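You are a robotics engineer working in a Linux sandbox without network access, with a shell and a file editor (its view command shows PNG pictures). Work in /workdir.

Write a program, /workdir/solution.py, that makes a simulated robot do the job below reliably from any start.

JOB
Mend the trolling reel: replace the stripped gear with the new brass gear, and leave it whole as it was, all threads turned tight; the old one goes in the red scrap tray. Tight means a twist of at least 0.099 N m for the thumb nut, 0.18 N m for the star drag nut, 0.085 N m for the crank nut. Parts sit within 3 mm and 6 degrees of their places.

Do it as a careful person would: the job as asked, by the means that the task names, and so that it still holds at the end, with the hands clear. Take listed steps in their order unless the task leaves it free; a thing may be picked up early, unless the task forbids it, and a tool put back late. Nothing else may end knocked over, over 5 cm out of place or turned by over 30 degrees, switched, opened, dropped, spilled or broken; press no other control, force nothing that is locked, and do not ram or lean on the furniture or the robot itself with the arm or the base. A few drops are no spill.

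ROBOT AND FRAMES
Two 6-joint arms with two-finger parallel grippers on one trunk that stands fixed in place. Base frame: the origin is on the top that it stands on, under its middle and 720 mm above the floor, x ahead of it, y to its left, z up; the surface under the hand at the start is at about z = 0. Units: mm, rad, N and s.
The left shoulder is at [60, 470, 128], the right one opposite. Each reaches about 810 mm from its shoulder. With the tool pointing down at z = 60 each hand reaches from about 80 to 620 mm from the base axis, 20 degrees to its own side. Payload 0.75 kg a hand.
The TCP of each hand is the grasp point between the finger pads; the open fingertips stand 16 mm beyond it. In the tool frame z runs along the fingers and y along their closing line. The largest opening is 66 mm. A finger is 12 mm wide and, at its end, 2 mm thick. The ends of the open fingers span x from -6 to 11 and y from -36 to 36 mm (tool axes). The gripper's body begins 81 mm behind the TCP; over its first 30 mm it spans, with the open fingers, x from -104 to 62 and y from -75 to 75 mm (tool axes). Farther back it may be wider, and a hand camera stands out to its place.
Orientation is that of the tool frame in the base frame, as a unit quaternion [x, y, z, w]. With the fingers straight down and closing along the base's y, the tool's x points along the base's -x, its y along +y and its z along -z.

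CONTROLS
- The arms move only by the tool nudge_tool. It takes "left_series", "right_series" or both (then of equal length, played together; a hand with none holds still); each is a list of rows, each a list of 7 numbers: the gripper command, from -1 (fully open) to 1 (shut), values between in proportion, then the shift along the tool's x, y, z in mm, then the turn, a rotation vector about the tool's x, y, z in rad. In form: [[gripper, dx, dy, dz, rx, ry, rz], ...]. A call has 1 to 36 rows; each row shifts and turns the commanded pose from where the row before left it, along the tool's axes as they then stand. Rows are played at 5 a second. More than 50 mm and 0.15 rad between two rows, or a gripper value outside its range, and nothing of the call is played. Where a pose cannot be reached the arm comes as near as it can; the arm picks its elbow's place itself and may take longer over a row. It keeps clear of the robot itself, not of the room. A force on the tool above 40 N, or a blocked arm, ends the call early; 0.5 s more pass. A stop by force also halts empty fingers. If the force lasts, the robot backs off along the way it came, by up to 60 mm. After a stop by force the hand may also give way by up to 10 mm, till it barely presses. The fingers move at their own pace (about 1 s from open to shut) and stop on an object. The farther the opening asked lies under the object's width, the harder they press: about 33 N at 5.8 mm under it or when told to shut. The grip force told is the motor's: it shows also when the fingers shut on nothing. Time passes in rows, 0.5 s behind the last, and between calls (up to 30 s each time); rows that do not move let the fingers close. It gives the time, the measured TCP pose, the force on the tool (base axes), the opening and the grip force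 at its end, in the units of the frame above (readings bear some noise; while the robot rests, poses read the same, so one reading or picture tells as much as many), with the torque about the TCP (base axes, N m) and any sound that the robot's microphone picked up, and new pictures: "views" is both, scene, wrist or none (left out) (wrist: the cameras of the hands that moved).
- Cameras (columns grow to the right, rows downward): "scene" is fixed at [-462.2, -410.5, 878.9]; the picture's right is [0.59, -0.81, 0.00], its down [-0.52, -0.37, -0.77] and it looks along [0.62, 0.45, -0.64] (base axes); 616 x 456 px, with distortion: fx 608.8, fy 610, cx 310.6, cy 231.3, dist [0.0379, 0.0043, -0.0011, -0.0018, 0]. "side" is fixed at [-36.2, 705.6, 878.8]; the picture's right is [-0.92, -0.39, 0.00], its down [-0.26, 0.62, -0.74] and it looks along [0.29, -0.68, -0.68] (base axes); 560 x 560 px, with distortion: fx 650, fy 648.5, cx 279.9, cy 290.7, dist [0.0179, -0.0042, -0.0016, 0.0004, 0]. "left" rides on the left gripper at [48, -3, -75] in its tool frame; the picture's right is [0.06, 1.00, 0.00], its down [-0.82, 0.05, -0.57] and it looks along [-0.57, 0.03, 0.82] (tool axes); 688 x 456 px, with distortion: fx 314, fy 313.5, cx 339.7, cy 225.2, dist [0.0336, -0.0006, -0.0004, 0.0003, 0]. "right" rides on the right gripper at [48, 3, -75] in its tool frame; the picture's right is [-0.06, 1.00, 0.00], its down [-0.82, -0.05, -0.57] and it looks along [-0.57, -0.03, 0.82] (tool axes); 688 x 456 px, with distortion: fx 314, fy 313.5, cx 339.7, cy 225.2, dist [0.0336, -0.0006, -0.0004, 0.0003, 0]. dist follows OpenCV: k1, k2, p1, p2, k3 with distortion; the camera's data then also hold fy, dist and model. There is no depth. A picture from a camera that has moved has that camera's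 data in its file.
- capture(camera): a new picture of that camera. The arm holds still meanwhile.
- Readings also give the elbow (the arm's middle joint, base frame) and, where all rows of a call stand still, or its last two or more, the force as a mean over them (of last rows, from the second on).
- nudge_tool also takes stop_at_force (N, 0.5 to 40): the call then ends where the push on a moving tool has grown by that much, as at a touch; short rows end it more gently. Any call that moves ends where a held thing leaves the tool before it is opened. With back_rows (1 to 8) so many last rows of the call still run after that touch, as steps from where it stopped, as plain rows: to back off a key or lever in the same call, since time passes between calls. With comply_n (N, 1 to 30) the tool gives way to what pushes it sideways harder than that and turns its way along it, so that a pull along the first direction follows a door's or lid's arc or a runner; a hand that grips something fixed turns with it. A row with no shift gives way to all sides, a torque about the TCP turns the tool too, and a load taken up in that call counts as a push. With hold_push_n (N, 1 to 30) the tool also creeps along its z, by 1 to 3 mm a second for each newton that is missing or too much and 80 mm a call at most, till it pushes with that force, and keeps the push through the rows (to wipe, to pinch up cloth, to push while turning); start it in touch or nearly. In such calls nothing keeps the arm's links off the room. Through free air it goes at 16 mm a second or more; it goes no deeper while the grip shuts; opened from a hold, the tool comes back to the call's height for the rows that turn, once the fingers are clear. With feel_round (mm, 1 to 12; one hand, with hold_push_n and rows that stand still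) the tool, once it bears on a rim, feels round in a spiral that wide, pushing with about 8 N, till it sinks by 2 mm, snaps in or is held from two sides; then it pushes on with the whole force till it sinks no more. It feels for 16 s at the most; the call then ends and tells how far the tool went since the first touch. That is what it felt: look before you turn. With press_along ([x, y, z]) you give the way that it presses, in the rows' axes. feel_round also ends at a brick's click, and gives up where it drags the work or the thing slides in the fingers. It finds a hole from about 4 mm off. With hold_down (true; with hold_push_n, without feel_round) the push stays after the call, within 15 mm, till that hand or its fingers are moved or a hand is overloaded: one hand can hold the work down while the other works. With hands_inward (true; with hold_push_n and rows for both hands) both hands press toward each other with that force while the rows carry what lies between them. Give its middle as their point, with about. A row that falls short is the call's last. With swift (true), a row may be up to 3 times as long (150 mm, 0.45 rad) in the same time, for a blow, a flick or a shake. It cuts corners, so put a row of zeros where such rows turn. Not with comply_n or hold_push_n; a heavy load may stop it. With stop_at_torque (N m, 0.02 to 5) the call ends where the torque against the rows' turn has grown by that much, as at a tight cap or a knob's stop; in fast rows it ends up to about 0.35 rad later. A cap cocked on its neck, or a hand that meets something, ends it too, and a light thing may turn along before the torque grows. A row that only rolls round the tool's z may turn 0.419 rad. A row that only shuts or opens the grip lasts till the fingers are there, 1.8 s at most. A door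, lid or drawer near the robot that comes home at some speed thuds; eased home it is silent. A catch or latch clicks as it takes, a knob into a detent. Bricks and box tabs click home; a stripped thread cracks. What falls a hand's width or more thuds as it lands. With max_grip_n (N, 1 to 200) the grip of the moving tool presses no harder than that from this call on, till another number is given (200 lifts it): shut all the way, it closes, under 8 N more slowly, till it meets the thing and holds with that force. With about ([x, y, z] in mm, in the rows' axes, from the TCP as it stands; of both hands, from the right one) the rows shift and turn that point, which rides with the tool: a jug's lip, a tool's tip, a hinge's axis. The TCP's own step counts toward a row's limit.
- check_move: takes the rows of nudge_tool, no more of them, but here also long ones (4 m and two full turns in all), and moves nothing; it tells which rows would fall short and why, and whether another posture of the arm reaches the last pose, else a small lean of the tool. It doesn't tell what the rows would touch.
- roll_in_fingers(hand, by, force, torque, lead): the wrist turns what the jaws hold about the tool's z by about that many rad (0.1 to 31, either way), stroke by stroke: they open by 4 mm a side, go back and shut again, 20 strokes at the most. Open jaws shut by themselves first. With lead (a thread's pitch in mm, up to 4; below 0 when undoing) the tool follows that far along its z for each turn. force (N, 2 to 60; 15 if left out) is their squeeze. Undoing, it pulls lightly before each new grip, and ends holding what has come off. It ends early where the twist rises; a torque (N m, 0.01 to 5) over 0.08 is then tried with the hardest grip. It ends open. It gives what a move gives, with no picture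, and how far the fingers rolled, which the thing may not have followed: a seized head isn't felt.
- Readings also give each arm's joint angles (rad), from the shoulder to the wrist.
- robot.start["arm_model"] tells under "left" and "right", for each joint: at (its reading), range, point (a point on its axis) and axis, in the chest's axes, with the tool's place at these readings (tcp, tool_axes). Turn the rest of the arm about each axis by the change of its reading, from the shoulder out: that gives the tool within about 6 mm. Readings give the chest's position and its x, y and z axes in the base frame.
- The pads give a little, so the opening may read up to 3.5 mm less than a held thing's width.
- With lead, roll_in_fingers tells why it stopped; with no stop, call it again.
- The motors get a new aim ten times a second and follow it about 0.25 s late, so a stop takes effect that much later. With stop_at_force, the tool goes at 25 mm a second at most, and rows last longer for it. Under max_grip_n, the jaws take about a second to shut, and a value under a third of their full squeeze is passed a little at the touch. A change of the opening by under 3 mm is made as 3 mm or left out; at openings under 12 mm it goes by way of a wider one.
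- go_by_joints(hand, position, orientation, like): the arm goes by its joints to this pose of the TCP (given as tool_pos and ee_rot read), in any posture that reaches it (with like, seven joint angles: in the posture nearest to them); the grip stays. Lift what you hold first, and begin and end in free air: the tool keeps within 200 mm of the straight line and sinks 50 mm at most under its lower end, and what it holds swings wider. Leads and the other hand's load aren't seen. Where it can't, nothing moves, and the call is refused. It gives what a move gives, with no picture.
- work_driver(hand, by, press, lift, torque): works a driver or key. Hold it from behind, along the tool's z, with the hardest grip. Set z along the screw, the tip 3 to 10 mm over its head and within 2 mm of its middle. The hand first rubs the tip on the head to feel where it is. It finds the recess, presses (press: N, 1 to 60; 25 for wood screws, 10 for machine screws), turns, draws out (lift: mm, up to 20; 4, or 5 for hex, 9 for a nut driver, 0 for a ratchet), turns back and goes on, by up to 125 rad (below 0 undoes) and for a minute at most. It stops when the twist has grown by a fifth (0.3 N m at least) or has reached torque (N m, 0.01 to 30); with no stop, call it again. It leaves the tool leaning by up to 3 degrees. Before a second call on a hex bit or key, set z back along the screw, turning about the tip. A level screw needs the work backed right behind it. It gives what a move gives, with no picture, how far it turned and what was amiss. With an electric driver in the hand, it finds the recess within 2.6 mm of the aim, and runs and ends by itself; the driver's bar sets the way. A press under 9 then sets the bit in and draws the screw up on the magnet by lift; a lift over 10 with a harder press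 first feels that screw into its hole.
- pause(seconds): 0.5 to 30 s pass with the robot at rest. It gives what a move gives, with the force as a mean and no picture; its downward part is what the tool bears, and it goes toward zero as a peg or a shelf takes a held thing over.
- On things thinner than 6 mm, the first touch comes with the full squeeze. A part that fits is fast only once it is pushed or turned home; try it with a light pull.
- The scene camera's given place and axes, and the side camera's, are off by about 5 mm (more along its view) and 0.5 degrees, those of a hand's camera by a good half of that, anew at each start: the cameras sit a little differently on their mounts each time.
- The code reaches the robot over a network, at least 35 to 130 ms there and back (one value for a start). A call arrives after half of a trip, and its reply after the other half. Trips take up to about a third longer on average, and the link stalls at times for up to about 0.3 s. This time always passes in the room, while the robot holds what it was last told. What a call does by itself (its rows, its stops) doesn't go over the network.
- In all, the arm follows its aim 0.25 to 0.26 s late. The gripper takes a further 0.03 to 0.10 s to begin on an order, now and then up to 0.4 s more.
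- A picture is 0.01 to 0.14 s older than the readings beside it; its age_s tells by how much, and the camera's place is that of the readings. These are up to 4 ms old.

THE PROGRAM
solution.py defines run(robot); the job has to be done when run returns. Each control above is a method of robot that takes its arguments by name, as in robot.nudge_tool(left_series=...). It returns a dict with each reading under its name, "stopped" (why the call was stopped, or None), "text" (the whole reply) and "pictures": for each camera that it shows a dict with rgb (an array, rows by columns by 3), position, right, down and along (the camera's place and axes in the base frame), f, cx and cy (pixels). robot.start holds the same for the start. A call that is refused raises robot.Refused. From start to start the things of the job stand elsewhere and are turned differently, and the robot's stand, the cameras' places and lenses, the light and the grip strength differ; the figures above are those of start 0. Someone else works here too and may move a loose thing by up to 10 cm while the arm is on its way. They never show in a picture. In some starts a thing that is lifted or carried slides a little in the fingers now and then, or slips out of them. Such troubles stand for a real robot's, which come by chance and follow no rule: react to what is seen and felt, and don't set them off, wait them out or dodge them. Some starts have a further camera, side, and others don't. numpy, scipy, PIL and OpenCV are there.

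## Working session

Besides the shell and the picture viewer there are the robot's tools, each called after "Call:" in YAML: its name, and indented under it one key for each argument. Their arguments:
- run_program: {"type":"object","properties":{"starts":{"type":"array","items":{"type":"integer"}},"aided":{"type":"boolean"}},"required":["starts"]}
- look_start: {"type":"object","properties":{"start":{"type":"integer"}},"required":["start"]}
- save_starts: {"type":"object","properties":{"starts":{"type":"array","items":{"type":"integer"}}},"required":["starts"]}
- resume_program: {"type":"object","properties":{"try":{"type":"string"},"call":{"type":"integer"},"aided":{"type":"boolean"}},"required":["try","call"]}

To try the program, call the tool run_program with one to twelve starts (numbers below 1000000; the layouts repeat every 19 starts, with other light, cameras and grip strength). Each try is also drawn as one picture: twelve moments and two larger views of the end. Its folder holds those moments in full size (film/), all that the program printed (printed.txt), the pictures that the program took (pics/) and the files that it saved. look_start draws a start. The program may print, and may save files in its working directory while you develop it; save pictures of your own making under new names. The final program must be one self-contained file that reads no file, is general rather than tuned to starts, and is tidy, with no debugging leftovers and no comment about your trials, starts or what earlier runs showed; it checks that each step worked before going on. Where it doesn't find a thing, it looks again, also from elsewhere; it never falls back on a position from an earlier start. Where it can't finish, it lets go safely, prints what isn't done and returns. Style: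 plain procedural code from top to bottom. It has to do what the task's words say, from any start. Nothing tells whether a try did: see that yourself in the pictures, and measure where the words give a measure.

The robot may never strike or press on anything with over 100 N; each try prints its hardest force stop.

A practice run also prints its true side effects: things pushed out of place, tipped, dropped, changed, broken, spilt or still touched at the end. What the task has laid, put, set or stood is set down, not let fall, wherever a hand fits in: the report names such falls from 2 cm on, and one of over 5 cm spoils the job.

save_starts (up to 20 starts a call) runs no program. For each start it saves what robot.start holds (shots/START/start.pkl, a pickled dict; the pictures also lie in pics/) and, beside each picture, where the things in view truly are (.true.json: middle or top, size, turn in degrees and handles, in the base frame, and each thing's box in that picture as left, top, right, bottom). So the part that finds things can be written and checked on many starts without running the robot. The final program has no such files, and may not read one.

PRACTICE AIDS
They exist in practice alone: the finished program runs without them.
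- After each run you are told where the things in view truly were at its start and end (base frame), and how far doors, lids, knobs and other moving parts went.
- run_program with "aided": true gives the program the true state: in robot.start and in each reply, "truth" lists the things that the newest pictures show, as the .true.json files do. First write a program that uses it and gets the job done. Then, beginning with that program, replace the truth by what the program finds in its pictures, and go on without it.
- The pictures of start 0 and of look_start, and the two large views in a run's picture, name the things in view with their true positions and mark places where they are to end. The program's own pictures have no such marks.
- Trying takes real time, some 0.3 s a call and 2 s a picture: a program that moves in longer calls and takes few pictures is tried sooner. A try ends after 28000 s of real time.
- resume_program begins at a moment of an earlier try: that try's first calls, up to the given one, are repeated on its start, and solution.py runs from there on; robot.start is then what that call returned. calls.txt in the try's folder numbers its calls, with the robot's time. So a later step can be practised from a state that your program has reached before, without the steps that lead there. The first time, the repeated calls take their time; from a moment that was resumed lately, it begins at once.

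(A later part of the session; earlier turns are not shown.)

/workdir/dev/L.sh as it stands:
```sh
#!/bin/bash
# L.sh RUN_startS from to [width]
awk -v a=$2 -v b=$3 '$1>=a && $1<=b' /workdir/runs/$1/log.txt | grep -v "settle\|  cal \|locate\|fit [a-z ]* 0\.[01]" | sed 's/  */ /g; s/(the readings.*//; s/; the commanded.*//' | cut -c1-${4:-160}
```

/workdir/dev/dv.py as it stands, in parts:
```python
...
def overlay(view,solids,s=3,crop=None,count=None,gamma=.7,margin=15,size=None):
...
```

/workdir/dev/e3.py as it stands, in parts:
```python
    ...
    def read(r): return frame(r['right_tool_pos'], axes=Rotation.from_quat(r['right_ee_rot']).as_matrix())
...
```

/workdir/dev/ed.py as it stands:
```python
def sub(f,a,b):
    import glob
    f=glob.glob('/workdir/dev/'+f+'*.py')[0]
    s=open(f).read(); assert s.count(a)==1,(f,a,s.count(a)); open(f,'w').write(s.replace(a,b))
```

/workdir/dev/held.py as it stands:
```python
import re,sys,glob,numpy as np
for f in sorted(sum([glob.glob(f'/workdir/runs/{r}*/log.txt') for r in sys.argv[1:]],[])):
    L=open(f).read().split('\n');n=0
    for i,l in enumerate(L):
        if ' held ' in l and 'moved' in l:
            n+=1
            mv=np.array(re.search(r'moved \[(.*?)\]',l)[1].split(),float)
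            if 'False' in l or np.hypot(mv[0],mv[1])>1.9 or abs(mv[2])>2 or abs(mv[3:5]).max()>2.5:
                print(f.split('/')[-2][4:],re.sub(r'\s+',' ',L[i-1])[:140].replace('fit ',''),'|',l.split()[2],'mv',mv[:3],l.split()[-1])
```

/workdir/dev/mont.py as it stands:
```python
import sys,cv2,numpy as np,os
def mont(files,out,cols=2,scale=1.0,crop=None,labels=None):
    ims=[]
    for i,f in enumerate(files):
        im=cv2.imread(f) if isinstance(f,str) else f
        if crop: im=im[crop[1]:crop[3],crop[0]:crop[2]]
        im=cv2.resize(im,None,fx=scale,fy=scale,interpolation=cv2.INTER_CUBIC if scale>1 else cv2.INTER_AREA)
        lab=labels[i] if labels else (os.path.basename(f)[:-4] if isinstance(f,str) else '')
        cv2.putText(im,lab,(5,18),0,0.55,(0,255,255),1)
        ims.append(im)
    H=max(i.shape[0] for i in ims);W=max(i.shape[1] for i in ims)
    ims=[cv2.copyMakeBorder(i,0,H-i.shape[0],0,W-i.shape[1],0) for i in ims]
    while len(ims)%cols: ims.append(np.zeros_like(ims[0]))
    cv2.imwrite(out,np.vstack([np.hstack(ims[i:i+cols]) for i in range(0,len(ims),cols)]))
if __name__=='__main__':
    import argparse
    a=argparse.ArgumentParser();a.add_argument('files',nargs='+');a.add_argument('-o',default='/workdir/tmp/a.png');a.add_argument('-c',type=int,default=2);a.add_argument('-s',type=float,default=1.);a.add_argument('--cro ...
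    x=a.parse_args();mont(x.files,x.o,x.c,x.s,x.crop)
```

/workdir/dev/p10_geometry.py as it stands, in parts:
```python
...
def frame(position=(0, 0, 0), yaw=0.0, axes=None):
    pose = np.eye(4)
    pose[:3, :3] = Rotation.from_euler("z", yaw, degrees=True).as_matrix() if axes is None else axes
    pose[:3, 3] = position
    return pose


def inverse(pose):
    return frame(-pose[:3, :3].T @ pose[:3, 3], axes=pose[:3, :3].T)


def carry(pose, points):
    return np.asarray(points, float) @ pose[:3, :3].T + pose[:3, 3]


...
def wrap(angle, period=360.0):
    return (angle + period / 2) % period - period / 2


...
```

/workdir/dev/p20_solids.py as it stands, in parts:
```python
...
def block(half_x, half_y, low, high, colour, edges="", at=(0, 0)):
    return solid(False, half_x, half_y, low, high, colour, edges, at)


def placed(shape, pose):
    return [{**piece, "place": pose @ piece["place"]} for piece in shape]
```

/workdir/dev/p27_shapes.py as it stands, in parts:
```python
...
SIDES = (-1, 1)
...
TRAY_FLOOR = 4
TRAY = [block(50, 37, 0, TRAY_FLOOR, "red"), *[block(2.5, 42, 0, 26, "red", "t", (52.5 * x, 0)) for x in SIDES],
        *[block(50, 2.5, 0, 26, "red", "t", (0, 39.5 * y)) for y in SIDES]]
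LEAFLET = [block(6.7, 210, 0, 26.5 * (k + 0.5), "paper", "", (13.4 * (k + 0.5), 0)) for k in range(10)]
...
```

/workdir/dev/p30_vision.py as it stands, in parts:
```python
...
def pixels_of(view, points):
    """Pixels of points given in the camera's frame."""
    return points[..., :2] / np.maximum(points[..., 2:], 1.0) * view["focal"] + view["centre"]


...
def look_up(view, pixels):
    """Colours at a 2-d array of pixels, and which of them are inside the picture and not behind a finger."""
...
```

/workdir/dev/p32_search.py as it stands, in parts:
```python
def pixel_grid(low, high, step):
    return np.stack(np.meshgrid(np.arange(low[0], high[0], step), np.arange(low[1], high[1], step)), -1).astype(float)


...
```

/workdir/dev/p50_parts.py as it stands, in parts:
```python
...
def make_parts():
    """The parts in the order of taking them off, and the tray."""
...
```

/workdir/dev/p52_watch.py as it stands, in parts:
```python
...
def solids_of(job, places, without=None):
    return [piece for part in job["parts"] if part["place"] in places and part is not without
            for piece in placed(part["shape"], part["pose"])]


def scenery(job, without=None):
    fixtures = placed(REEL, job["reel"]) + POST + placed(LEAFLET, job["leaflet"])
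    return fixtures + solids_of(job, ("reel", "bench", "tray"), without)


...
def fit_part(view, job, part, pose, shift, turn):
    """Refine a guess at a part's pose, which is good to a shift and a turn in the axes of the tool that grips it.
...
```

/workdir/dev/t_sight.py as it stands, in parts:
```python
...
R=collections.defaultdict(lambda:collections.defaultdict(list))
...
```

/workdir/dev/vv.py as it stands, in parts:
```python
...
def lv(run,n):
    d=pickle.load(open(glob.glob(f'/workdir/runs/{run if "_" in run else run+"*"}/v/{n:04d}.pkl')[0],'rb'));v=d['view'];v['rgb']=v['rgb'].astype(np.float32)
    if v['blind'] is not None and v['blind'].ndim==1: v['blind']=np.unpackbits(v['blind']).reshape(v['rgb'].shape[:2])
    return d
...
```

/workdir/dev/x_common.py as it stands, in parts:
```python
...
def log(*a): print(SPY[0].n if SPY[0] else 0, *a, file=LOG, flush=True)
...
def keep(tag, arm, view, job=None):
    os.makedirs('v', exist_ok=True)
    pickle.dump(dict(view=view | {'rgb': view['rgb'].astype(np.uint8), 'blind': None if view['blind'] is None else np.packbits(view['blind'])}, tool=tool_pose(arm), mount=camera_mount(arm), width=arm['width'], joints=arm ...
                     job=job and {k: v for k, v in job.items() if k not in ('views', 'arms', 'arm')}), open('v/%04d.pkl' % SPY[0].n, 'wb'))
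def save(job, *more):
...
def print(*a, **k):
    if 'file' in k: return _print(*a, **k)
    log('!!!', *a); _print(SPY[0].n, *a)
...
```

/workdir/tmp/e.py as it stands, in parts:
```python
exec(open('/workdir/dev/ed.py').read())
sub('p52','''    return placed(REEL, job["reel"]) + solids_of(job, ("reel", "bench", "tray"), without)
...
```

```bash
cd /workdir; dev/L.sh 038_start101 495 560 170
```

```text
496 fit old gear 0.56 80 [165.8 106.4 3.8] yaw -24.9 lean 0.1 by [-0.4 -0.7 -0. ] T [165.0, 114.0] z4.0 yaw -115.0 tilt 0
496 < set_down 10 None
496 CHECKPOINT scrap old gear t 1021.9 20:34
498 > pick_up new gear right
503 fit new gear 0.71 85 [ 11.3 -150.4 -0. ] yaw 100.0 lean 0.1 by [ 0.1 1.1 -0. ] T [10.0, -143.0] z0.0 yaw 8.0 tilt 0
506 fit new gear 0.65 104 [ 10.9 -150.5 -0. ] yaw 100.0 lean 0.1 by [-0.4 0.9 -0. ] T [10.0, -143.0] z0.0 yaw 8.0 tilt 0
514 grip t 1061.8 tip [ 11.2 -148. 4.2] yaw 100.1 lean 0.2 w 29.5 32.8 F [1.0, -0.9, 0.0] Tz -0.03 q6 -0.01
515 < pick_up 17 None
515 > put_on new gear right
516 # nudge_tool stopped in row 7 (right hand): the held thing left the tool
516 !!! Trouble: the new gear has slipped out of the fingers.
516 > free_hand
519 < free_hand 3
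519 > search new gear
523 fit new gear 0.51 29 [ 10.9 -143.6 0. ] yaw 100.1 lean 0.0 by [0.3 1.5 0. ] 
523 < search 4 bench [ 10.9 -143.6 0. ] yaw 100.1 lean 0.0
523 > pick_up new gear right
524 # check_move right hand would fall short: row 4 (row 4: the arm would meet the robot's body; short by 72.0 mm and 0.017 rad; no clear posture reaches the last pose fr
525 # check_move right hand would fall short: row 4 (row 4: the arm would meet the robot's body; short by 42.0 mm and 0.0 rad; no clear posture reaches the last pose from
526 # check_move right hand would fall short: row 4 (row 4: the arm would meet the robot's body; short by 68.0 mm and 0.017 rad; no clear posture reaches the last pose fr
531 !!! Trouble: the new gear does not stand where it should.
531 > free_hand
534 < free_hand 3
534 > search new gear
538 fit new gear 0.43 23 [ 40.6 -98.4 0. ] yaw 160.1 lean 0.0 by [0.2 2.2 0. ] T [38.0, -93.0] z0.0 yaw 171.0 tilt 180
541 fit new gear 0.56 29 [ 39.8 -99.2 0. ] yaw 160.1 lean 0.0 by [0.8 2. 0. ] T [38.0, -93.0] z0.0 yaw 171.0 tilt 180
541 < search 7 bench [ 39.8 -99.2 0. ] yaw 160.1 lean 0.0
541 > pick_up new gear right
542 # check_move right hand would fall short: row 4 (row 4: the arm would meet the robot's body; short by 47.0 mm and 0.0 rad; no clear posture reaches the last pose from
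543 # check_move right hand would fall short: row 4 (row 4: the arm would meet the robot's body; short by 32.0 mm and 0.0 rad; no clear posture reaches the last pose from
544 # check_move right hand would fall short: row 4 (row 4: the arm would meet the robot's body; short by 27.0 mm and 0.0 rad; no clear posture reaches the last pose from
545 # check_move right hand would fall short: row 4 (row 4: the arm would meet the robot's body; short by 96.0 mm and 0.0 rad; no clear posture reaches the last pose from
546 # check_move right hand would fall short: row 4 (row 4: the arm would meet the robot's body; short by 28.0 mm and 0.0 rad; no clear posture reaches the last pose from
547 # check_move right hand would fall short: row 4 (row 4: the arm would meet the robot's body; short by 70.0 mm and 0.0 rad; no clear posture reaches the last pose from
548 # check_move right hand would fall short: row 4 (row 4: the arm would meet the robot's body; short by 165.0 mm and 0.017 rad; no clear posture reaches the last pose f
549 # check_move right hand would fall short: row 4 (row 4: the arm would meet the robot's body; short by 35.0 mm and 0.0 rad; no clear posture reaches the last pose from
550 # check_move right hand would fall short: row 4 (row 4: the arm would meet the robot's body; short by 31.0 mm and 0.0 rad; no clear posture reaches the last pose from
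551 # check_move right hand would fall short: row 2, 3, 4 (row 2: the arm would meet the robot's body; short by 4.0 mm and 0.07 rad; no clear posture reaches the last pos
552 # check_move right hand would fall short: row 4 (row 4: the arm would meet the robot's body; short by 34.0 mm and 0.0 rad; no clear posture reaches the last pose from
553 # check_move right hand would fall short: row 4 (row 4: the arm would meet the robot's body; short by 135.0 mm and 0.017 rad; no clear posture reaches the last pose f
554 # check_move right hand would fall short: row 4 (row 4: the arm would meet the robot's body; short by 66.0 mm and 0.0 rad; no clear posture reaches the last pose from
555 # check_move right hand would fall short: row 4 (row 4: the arm would meet the robot's body; short by 34.0 mm and 0.0 rad; no clear posture reaches the last pose from
556 # check_move right hand would fall short: row 4 (row 4: the arm would meet the robot's body; short by 104.0 mm and 0.017 rad; no clear posture reaches the last pose f
556 !!! Trouble: the right hand has no room for the new gear.
556 > free_hand
559 < free_hand 3
559 > search new gear
```

```bash
cd /workdir && echo 108; dev/L.sh 038_start108 745 790 170; echo 106;  dev/L.sh 038_start106 420 500 170
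```

```text
108
745 # nudge_tool right hand out of reach, approached as far as the arm can: row 2 (row 2: the arm would meet the robot's body; short by 4.0 mm and 0.0 rad)
746 # nudge_tool right hand out of reach, approached as far as the arm can: row 1 (row 1: the arm would meet the robot's body; short by 9.0 mm and 0.017 rad)
747 # nudge_tool right hand out of reach, approached as far as the arm can: row 1 (row 1: the arm would meet the robot's body; short by 8.0 mm and 0.017 rad)
748 # nudge_tool right hand out of reach, approached as far as the arm can: row 1 (row 1: the arm would meet the robot's body; short by 9.0 mm and 0.017 rad)
749 # nudge_tool right hand out of reach, approached as far as the arm can: row 1 (row 1: the arm would meet the robot's body; short by 9.0 mm and 0.017 rad)
750 fit star drag nut 0.81 188 [ 210.1 -345. -0. ] yaw -30.5 lean 0.1 by [ 0.4 -0.5 -0. ] T [202.0, -357.0] z0.0 yaw 150.0 tilt 0
752 # nudge_tool right hand out of reach, approached as far as the arm can: row 1 (row 1: the arm would meet the robot's body; short by 21.0 mm and 0.035 rad)
753 # nudge_tool right hand out of reach, approached as far as the arm can: row 1 (row 1: the arm would meet the robot's body; short by 15.0 mm and 0.052 rad)
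754 # nudge_tool right hand out of reach, approached as far as the arm can: row 1 (row 1: the arm would meet the robot's body; short by 16.0 mm and 0.052 rad)
755 # nudge_tool right hand out of reach, approached as far as the arm can: row 1 (row 1: the arm would meet the robot's body; short by 17.0 mm and 0.052 rad)
756 # nudge_tool right hand out of reach, approached as far as the arm can: row 1 (row 1: the arm would meet the robot's body; short by 16.0 mm and 0.052 rad)
757 # nudge_tool right hand out of reach, approached as far as the arm can: row 1 (row 1: the arm would meet the robot's body; short by 16.0 mm and 0.052 rad)
758 # nudge_tool right hand out of reach, approached as far as the arm can: row 1 (row 1: the arm would meet the robot's body; short by 16.0 mm and 0.052 rad)
759 # nudge_tool right hand out of reach, approached as far as the arm can: row 1 (row 1: the arm would meet the robot's body; short by 16.0 mm and 0.052 rad)
760 # nudge_tool right hand out of reach, approached as far as the arm can: row 1 (row 1: the arm would meet the robot's body; short by 16.0 mm and 0.052 rad)
761 # nudge_tool right hand out of reach, approached as far as the arm can: row 1 (row 1: the arm would meet the robot's body; short by 16.0 mm and 0.052 rad)
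762 grip t 1565.5 tip [ 199.5 -350.5 28.2] yaw -29.7 lean 2.6 w 0.0 26.0 F [1.7, 1.0, -10.1] Tz 0.02 q6 1.14
762 !!! Trouble: the fingers did not close on the star drag nut.
762 > free_hand
765 < free_hand 3
765 > search star drag nut
769 fit star drag nut 0.98 52 [ 208.9 -343.4 -0. ] yaw -30.0 lean 0.0 by [-0.1 0.7 -0. ] T [202.0, -357.0] z0.0 yaw 150.0 tilt 0
769 < search 4 bench [ 208.9 -343.4 -0. ] yaw -30.0 lean 0.0
769 > pick_up star drag nut right
770 # check_move right hand would fall short: row 4 (row 4: the arm would meet the robot's body; short by 20.0 mm and 0.0 rad; no clear posture reaches the last pose from
775 fit star drag nut 0.64 114 [ 209.9 -344.9 -0.1] yaw 41.7 lean 0.1 by [ 0.9 0.5 -0.1] T [202.0, -357.0] z0.0 yaw 150.0 tilt 0
777 fit star drag nut 0.63 149 [ 210.2 -345.2 -0.1] yaw 41.6 lean 0.0 by [ 0.3 0.7 -0. ] T [202.0, -357.0] z0.0 yaw 150.0 tilt 0
780 grip t 1593.1 tip [ 209.6 -345.2 10.5] yaw 41.3 lean 0.5 w 50.5 33.4 F [5.5, 4.2, 0.8] Tz 0.03 q6 -0.11
781 < pick_up 12 None
781 > put_on star drag nut right
785 fit star drag nut 0.86 200 [110.8 -98.4 178.2] yaw -126.2 lean 2.5 by [-0.6 -0.8 1.3] T [108.0, -111.0] z178.0 yaw -18.0 tilt 2
785 held True [-1.4 -0.1 9.4] [ 0.4 -0.4 0.2] moved [ 1. -0.1 1.2 -0.4 -0.9 -0.5] w 50.5
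106
423 fit scrap tray 0.41 71 [132. 51.1 -0. ] yaw 88.8 lean 0.2 by [-2.1 0.6 -0. ] T [136.0, 54.0] z0.0 yaw -93.0 tilt 0
428 fit scrap tray 0.42 80 [135.5 50.5 0.1] yaw 86.1 lean 0.1 by [2.9 0.5 0.1] T [136.0, 54.0] z0.0 yaw -93.0 tilt 0
433 fit scrap tray 0.48 88 [119.8 38.1 0. ] yaw -2.6 lean 0.1 by [-5.4 1.4 0. ] T [136.0, 54.0] z0.0 yaw -93.0 tilt 0
433 < search 23 bench [119.8 38.1 0. ] yaw -2.6 lean 0.0
438 !!! Trouble: the scrap tray does not stand where it should.
438 > free_hand
440 spot [ 240. -465. 0.] yaw 0.0 lean 0.0
440 > set_down old gear right
445 fit old gear 0.53 87 [ 242.1 -464. 45.7] yaw 0.0 lean 0.6 by [-0.7 -0.2 -0. ] T [247.0, -461.0] z46.0 yaw -90.0 tilt 1
445 held True [ 2.6 -0.2 4.1] [ 0.2 -0.2 0. ] moved [-0.7 -0.2 -0. -0. 0.1 0. ] w 29.4
447 push to 5.1 t 927.1 tip [ 243.3 -464.6 5.1] yaw 0.1 lean 0.3 w 29.4 32.6 F [9.0, -2.0, -3.2] Tz -0.03 q6 0.03
448 push to 3.8 t 928.7 tip [ 242.3 -463.8 3.4] yaw 0.2 lean 0.4 w 29.4 32.8 F [-1.5, 2.1, -3.6] Tz -0.02 q6 0.02
449 push to 2.5 t 930.5 tip [ 242.9 -464.7 3.3] yaw -0.3 lean 0.2 w 29.4 32.9 F [-0.3, -0.4, 1.5] Tz -0.01 q6 0.03
453 fit old gear 0.51 72 [ 240.4 -465.3 -0.7] yaw -0.3 lean 0.1 by [-0.1 -0.4 -0. ] T [246.0, -461.0] z0.0 yaw -90.0 tilt 0
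453 < set_down 13 None
455 < free_hand 17
455 > pick_up old gear right
459 fit old gear 0.63 73 [ 240.5 -465. -0.7] yaw -0.3 lean 0.1 by [ 0.3 0.6 -0. ] T [246.0, -461.0] z0.0 yaw -90.0 tilt 0
461 fit old gear 0.49 77 [ 240.5 -464.9 -0.7] yaw -0.3 lean 0.2 by [ 0. 0.1 -0. ] T [246.0, -461.0] z0.0 yaw -90.0 tilt 0
464 grip t 956.3 tip [ 242.8 -464.8 3.3] yaw -0.3 lean 0.1 w 29.4 33.2 F [1.1, 0.2, -0.1] Tz -0.05 q6 0.04
465 < pick_up 10 None
465 > search scrap tray
470 fit scrap tray 0.45 74 [146.4 40.3 -0. ] yaw -2.5 lean 0.0 by [ 8.3 4.8 -0. ] T [136.0, 54.0] z0.0 yaw -93.0 tilt 0
470 < search 5 bench [146.4 40.3 -0. ] yaw -2.5 lean 0.0
474 !!! Trouble: the scrap tray does not stand where it should.
474 > free_hand
476 spot [ 240. -465. 0.] yaw 0.0 lean 0.0
476 > set_down old gear right
481 fit old gear 0.54 87 [ 240.8 -463.3 45.7] yaw -0.0 lean 0.4 by [ 0. 0. -0.] T [246.0, -460.0] z47.0 yaw -90.0 tilt 1
481 held True [2.3 0. 4. ] [0.1 0.2 0. ] moved [ 0. 0. -0. -0.1 0.1 0. ] w 29.4
483 push to 5.0 t 1002.3 tip [ 243.9 -464.2 5.4] yaw 0.1 lean 0.5 w 29.4 33.4 F [9.8, 0.1, -1.0] Tz -0.01 q6 0.03
484 push to 3.8 t 1004.0 tip [ 242.7 -464.6 4.1] yaw 0.1 lean 0.3 w 29.4 33.6 F [1.2, -0.8, -4.1] Tz -0.01 q6 0.03
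485 push to 2.5 t 1005.6 tip [ 242.6 -464.7 3. ] yaw 0.1 lean 0.3 w 29.4 33.3 F [1.3, 1.2, -4.2] Tz -0.04 q6 0.03
486 push to 1.2 t 1007.2 tip [ 242.7 -464.7 2.8] yaw 0.1 lean 0.3 w 29.4 32.7 F [-0.8, -0.5, 3.9] Tz -0.07 q6 0.03
490 fit old gear 0.60 84 [ 240.7 -464.7 -1. ] yaw 0.0 lean 0.1 by [ 0.2 -0.1 -0. ] T [246.0, -461.0] z0.0 yaw -90.0 tilt 0
490 < set_down 14 None
492 < free_hand 18
492 > pick_up old gear right
496 fit old gear 0.66 77 [ 240.7 -464.8 -1.1] yaw 0.0 lean 0.1 by [ 0.3 0.2 -0. ] T [246.0, -461.0] z0.0 yaw -90.0 tilt 0
498 fit old gear 0.54 84 [ 240.7 -464.7 -1.1] yaw 0.0 lean 0.1 by [ 1. 0.1 -0. ] T [246.0, -461.0] z0.0 yaw -90.0 tilt 0
```

```bash
cd /workdir && cat dev/vo.py dev/vv.py; ls runs/038_start101/v | tr '\n' ' ' | tail -c 400; python3 dev/vv.py 038_start101 523 531 538 541 -s 0.9
```

```text
"""overlay a part (or the reel) on kept views: vo.py run part n1 n2 ..."""
exec(open('/workdir/dev/vv.py').read().rsplit("if __name__",1)[0])
run,name=sys.argv[1:3];ims=[]
for n in map(int,sys.argv[3:]):
    d=lv(run,n);v=d['view'];job=d['job'];fresh=make_parts()
    for a,b in zip(job['parts'],fresh): a['shape']=b['shape'];a['round']=b['round']
    if name=='reel':
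        S=placed(REEL,job['reel'])+solids_of(job,('reel',));ims.append(overlay(v,S+solids_of(job,('left','right','bench')),count=len(S),size=480));continue
    job['arms']={'left':0,'right':0};part=job['parts'][int(name)];sh,pose=fit_part(v,job,part,part['pose'],(3,3,.3),(.3,.3,4));print(n,round(sh,2),pose[:3,3],round(yaw_of(pose),1))
    S=placed(part['shape'],pose);ims.append(overlay(v,S+scenery(job,part),count=len(S),size=360,margin=25))
mont(ims,'/workdir/tmp/a.png',3 if name=='reel' else 4,1)
"""view kept views: vv.py run n1 n2 ... [-c cols] [-s scale] [--crop x0 y0 x1 y1]"""
exec(open('/workdir/dev/dv.py').read())
def lv(run,n):
    d=pickle.load(open(glob.glob(f'/workdir/runs/{run if "_" in run else run+"*"}/v/{n:04d}.pkl')[0],'rb'));v=d['view'];v['rgb']=v['rgb'].astype(np.float32)
    if v['blind'] is not None and v['blind'].ndim==1: v['blind']=np.unpackbits(v['blind']).reshape(v['rgb'].shape[:2])
    return d
if __name__=='__main__':
    import argparse
    a=argparse.ArgumentParser();a.add_argument('run');a.add_argument('n',nargs='+',type=int);a.add_argument('-c',type=int,default=3);a.add_argument('-s',type=float,default=1.5);a.add_argument('--crop',type=int,nargs=4,default=[170,0,510,260])
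    x=a.parse_args();D=[lv(x.run,n) for n in x.n]
    mont([(255*(d['view']['rgb']/255)**.75).astype(np.uint8)[:,:,::-1].copy() for d in D],'/workdir/tmp/a.png',x.c,x.s,x.crop,[f"{n} {d['tag']}" for n,d in zip(x.n,D)])
pkl 0173.pkl 0181.pkl 0190.pkl 0199.pkl 0210.pkl 0222.pkl 0230.pkl 0235.pkl 0238.pkl 0243.pkl 0308.pkl 0316.pkl 0321.pkl 0323.pkl 0326.pkl 0378.pkl 0386.pkl 0391.pkl 0393.pkl 0396.pkl 0407.pkl 0415.pkl 0420.pkl 0422.pkl 0426.pkl 0435.pkl 0443.pkl 0468.pkl 0470.pkl 0481.pkl 0485.pkl 0488.pkl 0496.pkl 0503.pkl 0506.pkl 0523.pkl 0531.pkl 0538.pkl 0541.pkl 0563.pkl 0585.pkl 0606.pkl 0628.pkl 0650.pkl 
```

View /workdir/tmp/a.png

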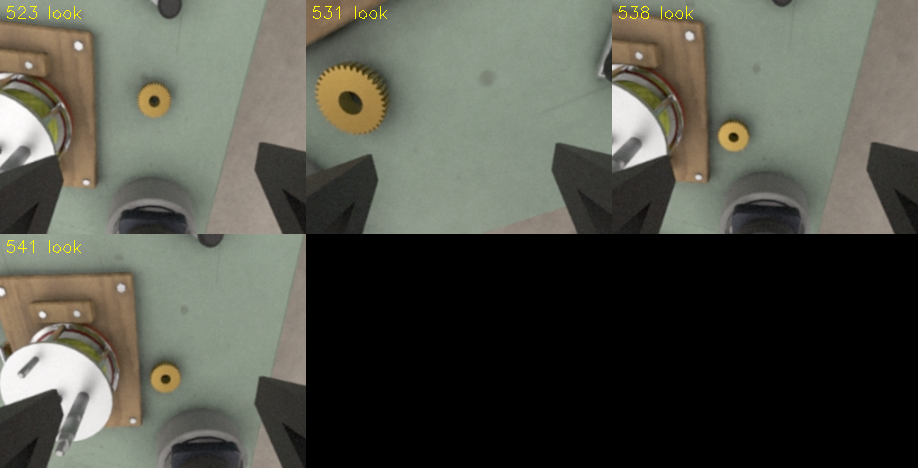

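```bash
cd /workdir && grep -H "slipped" runs/02[7-9]*/log.txt runs/038*/log.txt | sed 's/runs.//; s/.log.txt//' | cut -c1-120; grep -h "  held " runs/029*/log.txt runs/038*/log.txt | wc -l; python3 dev/held.py 038 | tail -30
```

```text
028_start15:548 !!! Trouble: the side cover has slipped out of the fingers.
028_start16:448 !!! Trouble: the old gear has slipped out of the fingers.
028_start18:489 !!! Trouble: the old gear has slipped out of the fingers.
028_start7:860 !!! Trouble: the crank has slipped out of the fingers.
029_start14:854 !!! Trouble: the crank has slipped out of the fingers.
029_start2:852 !!! Trouble: the crank has slipped out of the fingers.
029_start5:529 !!! Trouble: the new gear has slipped out of the fingers.
038_start100:928 !!! Trouble: the crank has slipped out of the fingers.
038_start101:516 !!! Trouble: the new gear has slipped out of the fingers.
672
start103 130 crank 0.84 277 [ 133. -239.6 40.7] yaw -30.1 lean 0.7 by [-0.3 -0.3 -2.3] T [136.0, -239.0] z40.0 yaw -120.0 tilt 0 | True mv [-0.1 -0.3 -2.3] 18.4
start103 815 crank 0.90 265 [101.8 -9.1 188. ] yaw 0.0 lean 1.2 by [-0.2 -0.1 -5.5] T [105.0, -9.0] z187.0 yaw -90.0 tilt 1 | True mv [-0.2 -0.  -5.5] 18.4
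start103 824 crank 0.83 247 [102.1 -9.9 159.5] yaw -0.3 lean 0.5 by [-0.2 -0. -5.4] T [105.0, -10.0] z158.0 yaw -90.0 tilt 1 | True mv [-0.2 -0.1 -5.4] 18.4
start103 829 crank 0.86 256 [101.9 -10.3 147.8] yaw -0.0 lean 0.4 by [-0.2 -0. -5.4] T [105.0, -10.0] z146.0 yaw -90.0 tilt 1 | True mv [-0.2 -0.1 -5.4] 18.4
start106 218 star drag nut 0.59 151 [254.1 -58.8 41.7] yaw 89.5 lean 1.1 by [ 0.3 1.6 -2.4] T [257.0, -58.0] z44.0 yaw -90.0 tilt 1 | True mv [ 1.6 -0.3 -2.4] 50.6
start108 478 old gear 0.41 66 [ 47.5 177.4 49. ] yaw -32.2 lean 0.2 by [ 1.6 -1.3 0. ] T [46.0, 165.0] z49.0 yaw -106.0 tilt 0 | True mv [ 2.  -0.2  0. ] 27.5
```

```bash
cd /workdir && python3 dev/vv.py 038_start106 423 428 433 438 470 474 -s 0.62 --crop 0 0 688 456; dev/L.sh 038_start106 395 423 150 | tail -8
```

```text
406 grip t 837.3 tip [ 103.9 -113.7 88.1] yaw 0.0 lean 0.3 w 29.4 32.8 F [0.0, 3.5, 0.3] Tz 0.01 q6 1.45
407 push to 108.1 t 839.9 tip [ 103.9 -114.3 106.9] yaw 0.0 lean 0.4 w 29.4 33.4 F [-0.5, 1.2, -3.4] Tz -0.03 q6 1.45
408 push to 126.9 t 842.6 tip [ 104.4 -114.2 126.2] yaw 0.0 lean 0.3 w 29.4 33.2 F [-0.2, 2.9, -1.8] Tz -0.03 q6 1.45
409 push to 146.2 t 845.3 tip [ 104.1 -113.8 145.1] yaw 0.1 lean 0.3 w 29.4 33.3 F [1.1, 5.6, 0.6] Tz 0.0 q6 1.45
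410 push to 165.1 t 847.9 tip [ 104.4 -113.6 163.3] yaw 0.0 lean 0.3 w 29.4 32.1 F [1.4, 7.6, 2.7] Tz 0.01 q6 1.45
410 < take_off 14 None
410 > search scrap tray
423 fit scrap tray 0.41 71 [132. 51.1 -0. ] yaw 88.8 lean 0.2 by [-2.1 0.6 -0. ] T [136.0, 54.0] z0.0 yaw -93.0 tilt 0
```

View /workdir/tmp/a.png

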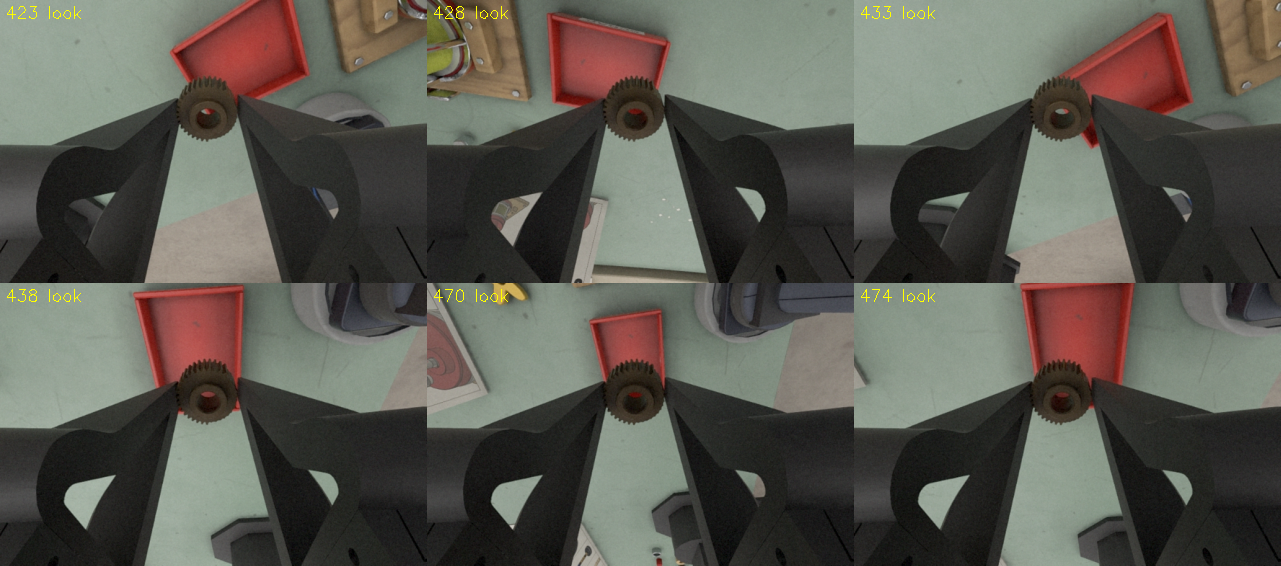

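```bash
cd /workdir && grep -h "fit scrap tray" runs/029*/log.txt runs/038*/log.txt | awk '{print $5}' | sort -n | tr '\n' ' '; cat dev/dv.py | head -40; python3 dev/vo.py 038_start106 8 423 428 438 470
```

```text
0.00 0.00 0.00 0.00 0.00 0.00 0.00 0.00 0.00 0.00 0.00 0.00 0.00 0.00 0.00 0.00 0.00 0.00 0.00 0.00 0.00 0.00 0.00 0.00 0.00 0.00 0.00 0.00 0.00 0.00 0.00 0.00 0.00 0.00 0.00 0.00 0.00 0.00 0.00 0.00 0.00 0.00 0.00 0.00 0.00 0.00 0.00 0.00 0.00 0.00 0.00 0.00 0.00 0.00 0.00 0.00 0.00 0.00 0.00 0.00 0.00 0.00 0.00 0.00 0.00 0.00 0.00 0.00 0.00 0.00 0.00 0.00 0.00 0.00 0.00 0.00 0.00 0.00 0.00 0.00 0.00 0.00 0.00 0.00 0.00 0.00 0.00 0.00 0.00 0.00 0.00 0.01 0.02 0.02 0.02 0.03 0.03 0.03 0.03 0.03 0.04 0.04 0.04 0.04 0.04 0.06 0.07 0.10 0.10 0.10 0.12 0.14 0.15 0.15 0.15 0.17 0.18 0.18 0.19 0.21 0.23 0.23 0.25 0.28 0.29 0.32 0.32 0.33 0.33 0.33 0.34 0.41 0.41 0.42 0.44 0.45 0.45 0.46 0.46 0.48 0.49 0.50 0.51 0.51 0.51 0.52 0.52 0.52 0.53 0.53 0.53 0.54 0.54 0.54 0.55 0.59 0.59 0.59 0.60 0.60 0.60 0.61 0.61 0.61 0.61 0.62 0.63 0.64 0.64 0.65 0.66 0.67 0.67 0.68 0.68 0.69 0.69 0.69 0.70 0.71 0.71 0.72 0.74 0.75 0.78 0.79 0.82 0.83 0.85 0.86 0.87 0.88 0.88 0.93 0.99 """dev helpers: loads the program's parts into this namespace"""
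import glob,pickle,sys,os,json,time
sys.path.insert(0,'/workdir/dev')
from mont import mont
for _f in sorted(glob.glob('/workdir/dev/p[0-9]*.py')): exec(compile(open(_f).read(),_f,'exec'))
np.set_printoptions(precision=2,suppress=True,linewidth=200)
def undist(view):
    H,W=view['rgb'].shape[:2]
    g=np.stack(np.meshgrid(np.arange(W),np.arange(H)),-1).astype(float)
    return look_up(view,g)[0]
def overlay(view,solids,s=3,crop=None,count=None,gamma=.7,margin=15,size=None):
    im=(255*(undist(view)/255.)**gamma).astype(np.uint8)[:,:,::-1]
    e=visible_edges(view,placed(solids,inverse(view['pose'])),count or len(solids))
    px=pixels_of(view,e['points'])
    if crop is None:
        if len(px): crop=[int(max(0,px[:,0].min()-margin)),int(max(0,px[:,1].min()-margin)),int(px[:,0].max()+margin),int(px[:,1].max()+margin)]
        else: crop=[0,0,688,456]
    im=im[crop[1]:crop[3],crop[0]:crop[2]]
    if size: s=min(size/im.shape[0],size/im.shape[1])
    im=cv2.resize(im,None,fx=s,fy=s,interpolation=cv2.INTER_CUBIC)
    if len(px):
        off,fit=edge_peaks(view,e,2)
        ok=(fit*(abs(off)<1)).max(1)>0.1
        for p,o in zip(px,ok):
            q=((p-crop[:2]+.5)*s-.5)*8
            cv2.circle(im,(int(q[0]),int(q[1])),9,(0,255,0) if o else (255,0,255),-1,cv2.LINE_AA,3)
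    return im
def toolpose(r,h='right'): return frame(r[h+'_tool_pos'],axes=Rotation.from_quat(r[h+'_ee_rot']).as_matrix())
def deg6(x): return np.r_[x[:3],np.degrees(x[3:])]
423 0.29 [131.08  84.14   0.01] 87.5
428 0.15 [136.63  87.76   0.  ] 90.7
438 0.32 [119.76  36.82   0.01] -2.7
470 0.36 [119.96  41.43  -0.  ] -2.5
```

View /workdir/tmp/a.png

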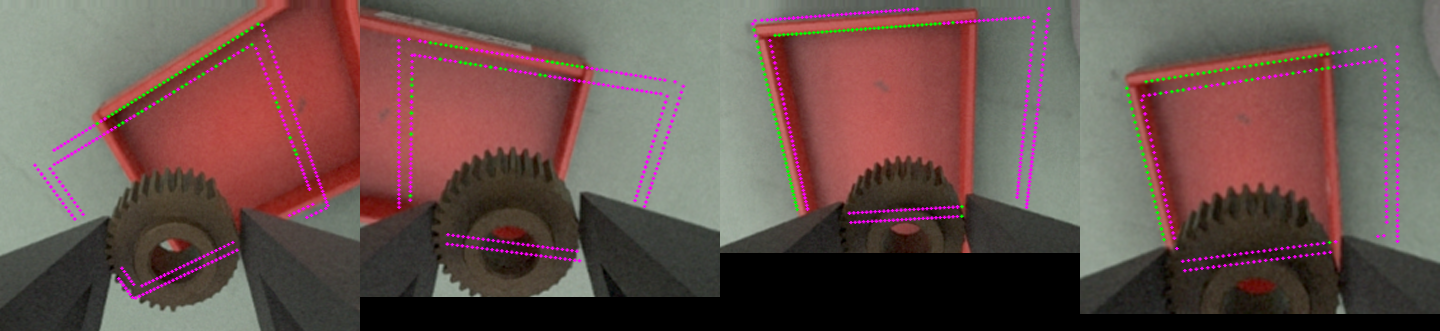

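```bash
cd /workdir && cat > dev/t_tray.py <<'EOF'
exec(open('/workdir/dev/vv.py').read().rsplit("if __name__",1)[0])
import re
def views_of(runs):
    for f in sorted(sum([glob.glob(f'/workdir/runs/{r}*/log.txt') for r in runs],[])):
        seen=set()
        for l in open(f):
            m=re.match(r'(\d+)\s+fit scrap tray ([\d.]+) (\d+) \[\s*([-\d.]+)\s+([-\d.]+).*?yaw ([-\d.]+).*T \[([-\d.]+), ([-\d.]+)\] z[-\d.]+ yaw ([-\d.]+)',l)
            if m and int(m[1]) not in seen and np.hypot(float(m[4])-float(m[7]),float(m[5])-float(m[8]))<22 and abs(wrap(float(m[6])-float(m[9]),180))<8 and os.path.exists(f.replace('log.txt','v/%04d.pkl'%int(m[1]))):
                seen.add(int(m[1])); yield f.split('/')[-2],int(m[1]),frame((float(m[4]),float(m[5]),0),float(m[6])),float(m[2])
def prep(run,n):
    d=lv(run,n);job=d['job']
    for a,b in zip(job['parts'],make_parts()): a.update({k:v for k,v in b.items() if k not in('place','pose')})
    job['arms']={'left':0,'right':0}
    return d['view'],job
if __name__=='__main__':
    ims=[];R=[]
    for run,n,pose,s0 in views_of(sys.argv[1:]):
        v,job=prep(run,n);part=job['parts'][-1]
        sh,p=fit_part(v,job,part,pose,(3,3,.1),(.2,.2,6));R.append(sh)
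        if len(ims)<8 and s0<0.6:
            S=placed(part['shape'],p);ims.append(overlay(v,S+scenery(job,part)+solids_of(job,('left','right')),count=len(S),size=360,margin=15))
    print(np.sort(R).round(2));mont(ims,'/workdir/tmp/a.png',4,1)
EOF
python3 dev/t_tray.py 038
```

```text
[0.42 0.42 0.44 0.46 0.49 0.5  0.51 0.51 0.51 0.52 0.53 0.55 0.55 0.56 0.59 0.6  0.61 0.61 0.61 0.62 0.64 0.65 0.66 0.67 0.68 0.7  0.71 0.78 0.9 ]
```

View /workdir/tmp/a.png

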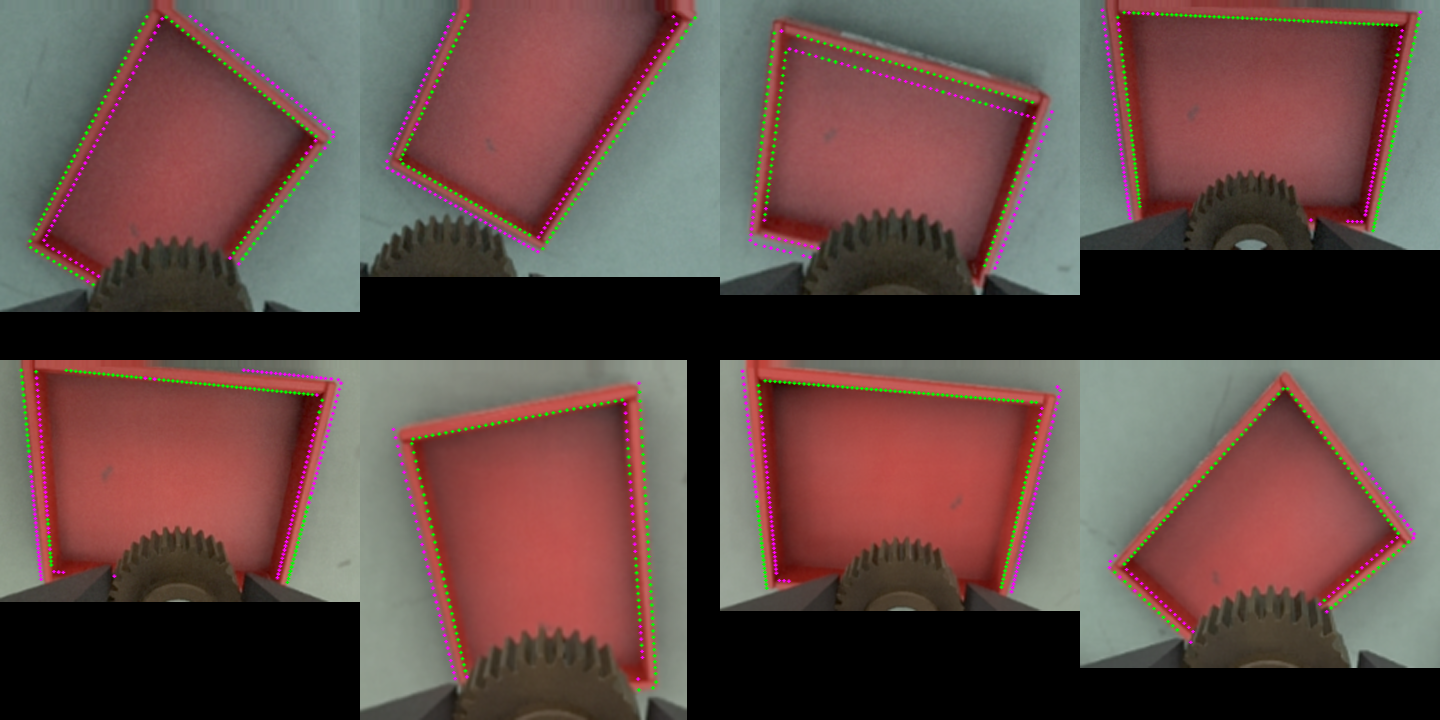

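```bash
cd /workdir && cat > tmp/t.py <<'EOF'
exec(open('/workdir/dev/t_tray.py').read().rsplit("if __name__",1)[0])
V=[(prep(r,n),p) for r,n,p,s in views_of(['038'])][::2]
for h,t,c in [(26,2.5,0),(26,2,0),(26,1.7,0),(26,2,-.5),(26,1.7,-.5),(25.5,2,0),(25,2,0),(25,1.8,0),(25,1.8,.3),(24,2,0),(25,2,-.3)]:
    T=[block(50, 37, 0, 4, "red"), *[block(t, 39.5+c+t, 0, h, "red", "t", ((52.5+c) * x, 0)) for x in SIDES], *[block(52.5+c-t, t, 0, h, "red", "t", (0, (39.5+c) * y)) for y in SIDES]]
    R=[]
    for (v,job),p in V:
        part=job['parts'][-1];part['shape']=T
        R.append(fit_part(v,job,part,p,(3,3,.1),(.2,.2,6))[0])
    print(h,t,c,np.percentile(R,[0,25,50,75]).round(2))
EOF
python3 tmp/t.py
```

```text
26 2.5 0 [0.42 0.57 0.65 0.69]
26 2 0 [0.62 0.72 0.88 0.93]
26 1.7 0 [0.56 0.82 0.93 0.96]
26 2 -0.5 [0.36 0.55 0.6  0.7 ]
26 1.7 -0.5 [0.38 0.56 0.62 0.64]
25.5 2 0 [0.52 0.66 0.83 0.92]
25 2 0 [0.49 0.63 0.79 0.88]
25 1.8 0 [0.48 0.7  0.78 0.94]
25 1.8 0.3 [0.56 0.81 0.94 0.96]
24 2 0 [0.35 0.56 0.66 0.79]
25 2 -0.3 [0.34 0.54 0.6  0.76]
```

```bash
cd /workdir && sed -i 's/for h,t,c in .*:/for h,t,c in [(26,1.7,.3),(26,1.5,.3),(26,1.5,.5),(26,1.8,.5),(26,1.6,.7),(26,1.3,.4)]:/' tmp/t.py && python3 tmp/t.py; dev/L.sh 038_start102 955 1094 150 | grep -v "grip t\|stroke True" | head -70
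```

```text
26 1.7 0.3 [0.82 0.9  0.95 0.96]
26 1.5 0.3 [0.79 0.88 0.93 0.95]
26 1.5 0.5 [0.83 0.87 0.91 0.94]
26 1.8 0.5 [0.72 0.91 0.95 0.96]
26 1.6 0.7 [0.75 0.82 0.9  0.93]
26 1.3 0.4 [0.67 0.79 0.84 0.89]
961 fit crank 0.91 281 [105.6 -93.8 159.1] yaw 0.3 lean 0.9 by [0. 0.2 0.2] T [105.0, -110.0] z158.0 yaw -90.0 tilt 1
961 held True [ 3.5 -0. 0.6] [-0. 0.4 0.2] moved [ 0. 0.2 0.2 -0.2 0.1 0.1] w 18.6
968 fit crank 0.93 292 [105.8 -93.9 157.8] yaw 0.1 lean 0.8 by [0. 0.2 0.2] T [105.0, -110.0] z156.0 yaw -90.0 tilt 1
968 held True [ 3.5 -0. 0.6] [-0. 0.4 0.2] moved [ 0. 0.2 0.2 -0.2 0.1 0.1] w 18.6
968 > slide_down crank right
969 push to 148.4 t 2001.5 tip [105.7 -90.9 148.3] yaw 90.3 lean 0.4 w 18.6 33.1 F [-0.6, 1.9, 0.5] Tz 0.0 q6 -0.15
969 < slide_down 1 True
970 fit crank 0.91 286 [105.6 -94.4 147.9] yaw 0.0 lean 0.1 by [0. 0.1 0.2] T [105.0, -110.0] z147.0 yaw -90.0 tilt 0
970 held True [ 3.6 -0. 0.5] [-0. 0.5 0.2] moved [ 0. 0.1 0.2 -0.3 0.2 0.1] w 18.6
971 swing -10.0 -> -9.5 t 2004.2 tip [105.5 -90.2 138.9] yaw 90.3 lean 1.0 w 18.4 33.2 F [0.3, -8.2, 0.5] Tz 0.02 q6 -0.15
971 > slide_down crank right
972 push to 134.5 t 2006.0 tip [105.7 -90.1 139.1] yaw 90.3 lean 1.1 w 18.4 33.1 F [-0.2, -2.5, 2.0] Tz -0.02 q6 -0.15
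973 swing -5.0 -> -0.0 t 2007.8 tip [105.8 -90.2 139. ] yaw 90.4 lean 1.0 w 18.4 32.7 F [1.3, -7.8, 6.9] Tz -0.02 q6 -0.15
976 push to 134.5 t 2012.7 tip [105.7 -90.1 138.8] yaw 90.3 lean 0.9 w 18.4 33.1 F [1.0, 1.6, 5.8] Tz -0.01 q6 -0.15
977 swing -5.0 -> 0.1 t 2014.4 tip [105.7 -90.1 138.8] yaw 90.4 lean 0.8 w 18.4 33.2 F [0.5, -7.7, 6.6] Tz 0.04 q6 -0.15
980 push to 134.5 t 2019.3 tip [105.7 -90.1 138.8] yaw 90.3 lean 0.9 w 18.4 33.0 F [0.0, -4.3, -1.1] Tz 0.0 q6 -0.15
981 swing -5.0 -> -0.0 t 2021.1 tip [105.7 -90.1 138.8] yaw 90.3 lean 0.9 w 18.4 33.1 F [-0.7, -10.3, 4.7] Tz 0.08 q6 -0.14
983 < slide_down 12 True
985 < put_on 52 None
985 > check_seated crank right
987 fit crank 0.90 200 [105.8 -93.7 137.3] yaw -3.6 lean 0.2 by [-0.2 0.3 0.3] T [105.0, -110.0] z137.0 yaw -94.0 tilt 0
987 on pin True match 0.67
987 < check_seated 2 None
987 CHECKPOINT refit crank t 2030.1 20:48
987 > pick_up crank nut right
993 fit crank nut 0.75 45 [270.6 -60. 0.4] yaw 90.1 lean 0.0 by [ 0.3 1.7 -0. ] T [269.0, -76.0] z0.0 yaw -78.0 tilt 0
995 fit crank nut 0.65 53 [270.7 -59.9 0.4] yaw 90.1 lean 0.1 by [ 0.1 2.1 -0. ] T [269.0, -76.0] z0.0 yaw -78.0 tilt 0
1001 < pick_up 14 None
1001 > put_on crank nut right
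1004 fit crank nut 0.60 28 [106.4 -96. 191.9] yaw -109.8 lean 0.6 by [-0. -0.3 -0. ] T [105.0, -112.0] z192.0 yaw 82.0 tilt 1
1004 held True [-0.2 0.1 5.7] [ 0.4 -0. -0. ] moved [ 0.3 0.1 -0. 0. -0.1 0. ] w 16.5
1010 fit crank nut 0.56 27 [106.3 -94.1 158.6] yaw -110.1 lean 0.8 by [ 0. -0.3 -0. ] T [105.0, -110.0] z159.0 yaw 82.0 tilt 1
1010 held True [-0.2 0.1 5.7] [ 0.4 0. -0. ] moved [ 0.3 0.1 -0. 0. -0.1 0. ] w 16.5
1011 swing -10.0 -> -7.4 t 2075.7 tip [106.4 -93.4 156.9] yaw -110.1 lean 0.6 w 16.2 32.4 F [-0.7, -8.3, 3.5] Tz 0.01 q6 -2.93
1011 > start_thread crank nut right
1013 swing 9.0 -> -0.0 t 2083.9 tip [105.9 -93.2 155.7] yaw -84.9 lean 0.9 w 16.0 33.0 F [2.5, 13.2, -15.1] Tz 0.03 q6 2.91
1014 < start_thread 3 True
1016 < put_on 15 None
1016 > screw_down crank nut right
1044 # nudge_tool stopped in row 28 (right hand): the torque grew by the amount asked
1044 stroke False z145.2 t 2191.7 tip [106. -94.6 150.3] yaw 97.0 lean 0.3 w 16.8 32.7 F [0.2, 1.4, 1.6] Tz -0.19 q6 -0.26
1044 > tighten crank nut right
1059 twists 13/16.8 13/16.8 14/16.8 17/17.0 13/17.0 18/17.0 14/17.0 18/17.0 18/17.0 16/17.0 18/17.0 17/16.8
1074 twists 16/16.8 23/16.8 19/16.8 16/16.8 14/16.6 8/16.5 5/16.3 10/16.3 16/16.3 13/16.2 18/16.2 14/16.0
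1086 twists 7/16.2 14/16.0 17/16.0 17/16.0 23/16.0 23/16.0
1086 < tighten 42 True
1087 < screw_down 71 None
1087 > check_seated crank nut right
1089 fit crank nut 0.62 39 [106.2 -94. 144.6] yaw 56.7 lean 0.0 by [ 0.2 -0. -0.4] T [105.0, -110.0] z145.0 yaw 81.0 tilt 0
1089 on pin True match 0.75
1089 < check_seated 2 None
1089 CHECKPOINT refit crank nut t 2243.3 20:50
1089 !!! The reel is mended, and the old gear is in the scrap tray.
1089 > free_hand
1092 < free_hand 3
```

```bash
cd /workdir && python3 - <<'EOF'
exec(open('/workdir/dev/ed.py').read())
sub('p27', '''TRAY = [block(50, 37, 0, TRAY_FLOOR, "red"), *[block(2.5, 42, 0, 26, "red", "t", (52.5 * x, 0)) for x in SIDES],
        *[block(50, 2.5, 0, 26, "red", "t", (0, 39.5 * y)) for y in SIDES]]''', '''TRAY = [block(51.1, 38.1, 0, TRAY_FLOOR, "red"), *[block(1.7, 41.5, 0, 26, "red", "t", (52.8 * x, 0)) for x in SIDES],
        *[block(51.1, 1.7, 0, 26, "red", "t", (0, 39.8 * y)) for y in SIDES]]''')
EOF
cat > dev/t_g2.py <<'EOF'
exec(open('/workdir/dev/t_tray.py').read().rsplit("if __name__",1)[0])
def gear_views(runs,name='new gear'):
    for f in sorted(sum([glob.glob(f'/workdir/runs/{r}*/log.txt') for r in runs],[])):
        seen=set()
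        for l in open(f):
            m=re.match(r'(\d+)\s+fit %s ([\d.]+) (\d+) \[\s*([-\d.]+)\s+([-\d.]+)\s+([-\d.]+).*?yaw ([-\d.]+).*T \[([-\d.]+), ([-\d.]+)\] z([-\d.]+) yaw [-\d.]+ tilt (\d+)'%name,l)
            if m and int(m[1]) not in seen and np.hypot(float(m[4])-float(m[8]),float(m[5])-float(m[9]))<25 and os.path.exists(f.replace('log.txt','v/%04d.pkl'%int(m[1]))):
                seen.add(int(m[1])); yield f.split('/')[-2],int(m[1]),frame((float(m[4]),float(m[5]),float(m[6])),float(m[7])),int(m[11])
def patch(v,pose,r=24,size=200):
    c=carry(inverse(v['pose']),carry(pose,(0,0,10)));p=pixels_of(v,c);R=r*v['focal'][0]/c[2]
    g=pixel_grid((-R,-R),(R,R),2*R/size)[:size,:size]+p
    return (255*(look_up(v,g)[0]/255)**.75).astype(np.uint8)[:,:,::-1].copy(),c[2]
if __name__=='__main__':
    ims=[];T=[]
    G=[g for g in gear_views(sys.argv[1:]) if g[2][2,3]<5]+[('038_start101',531,frame((40,-99.5,0)),180),('038_start101',523,frame((11,-143.6,0)),180)]
    for run,n,pose,tilt in G:
        v,job=prep(run,n);im,d=patch(v,pose,size=160);ims.append(im);T.append(f'{run[-3:]} {n} {d:.0f} {tilt}')
    mont(ims,'/workdir/tmp/a.png',9,1,None,T)
EOF
python3 dev/t_g2.py 038
```

```text
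(no output)
```

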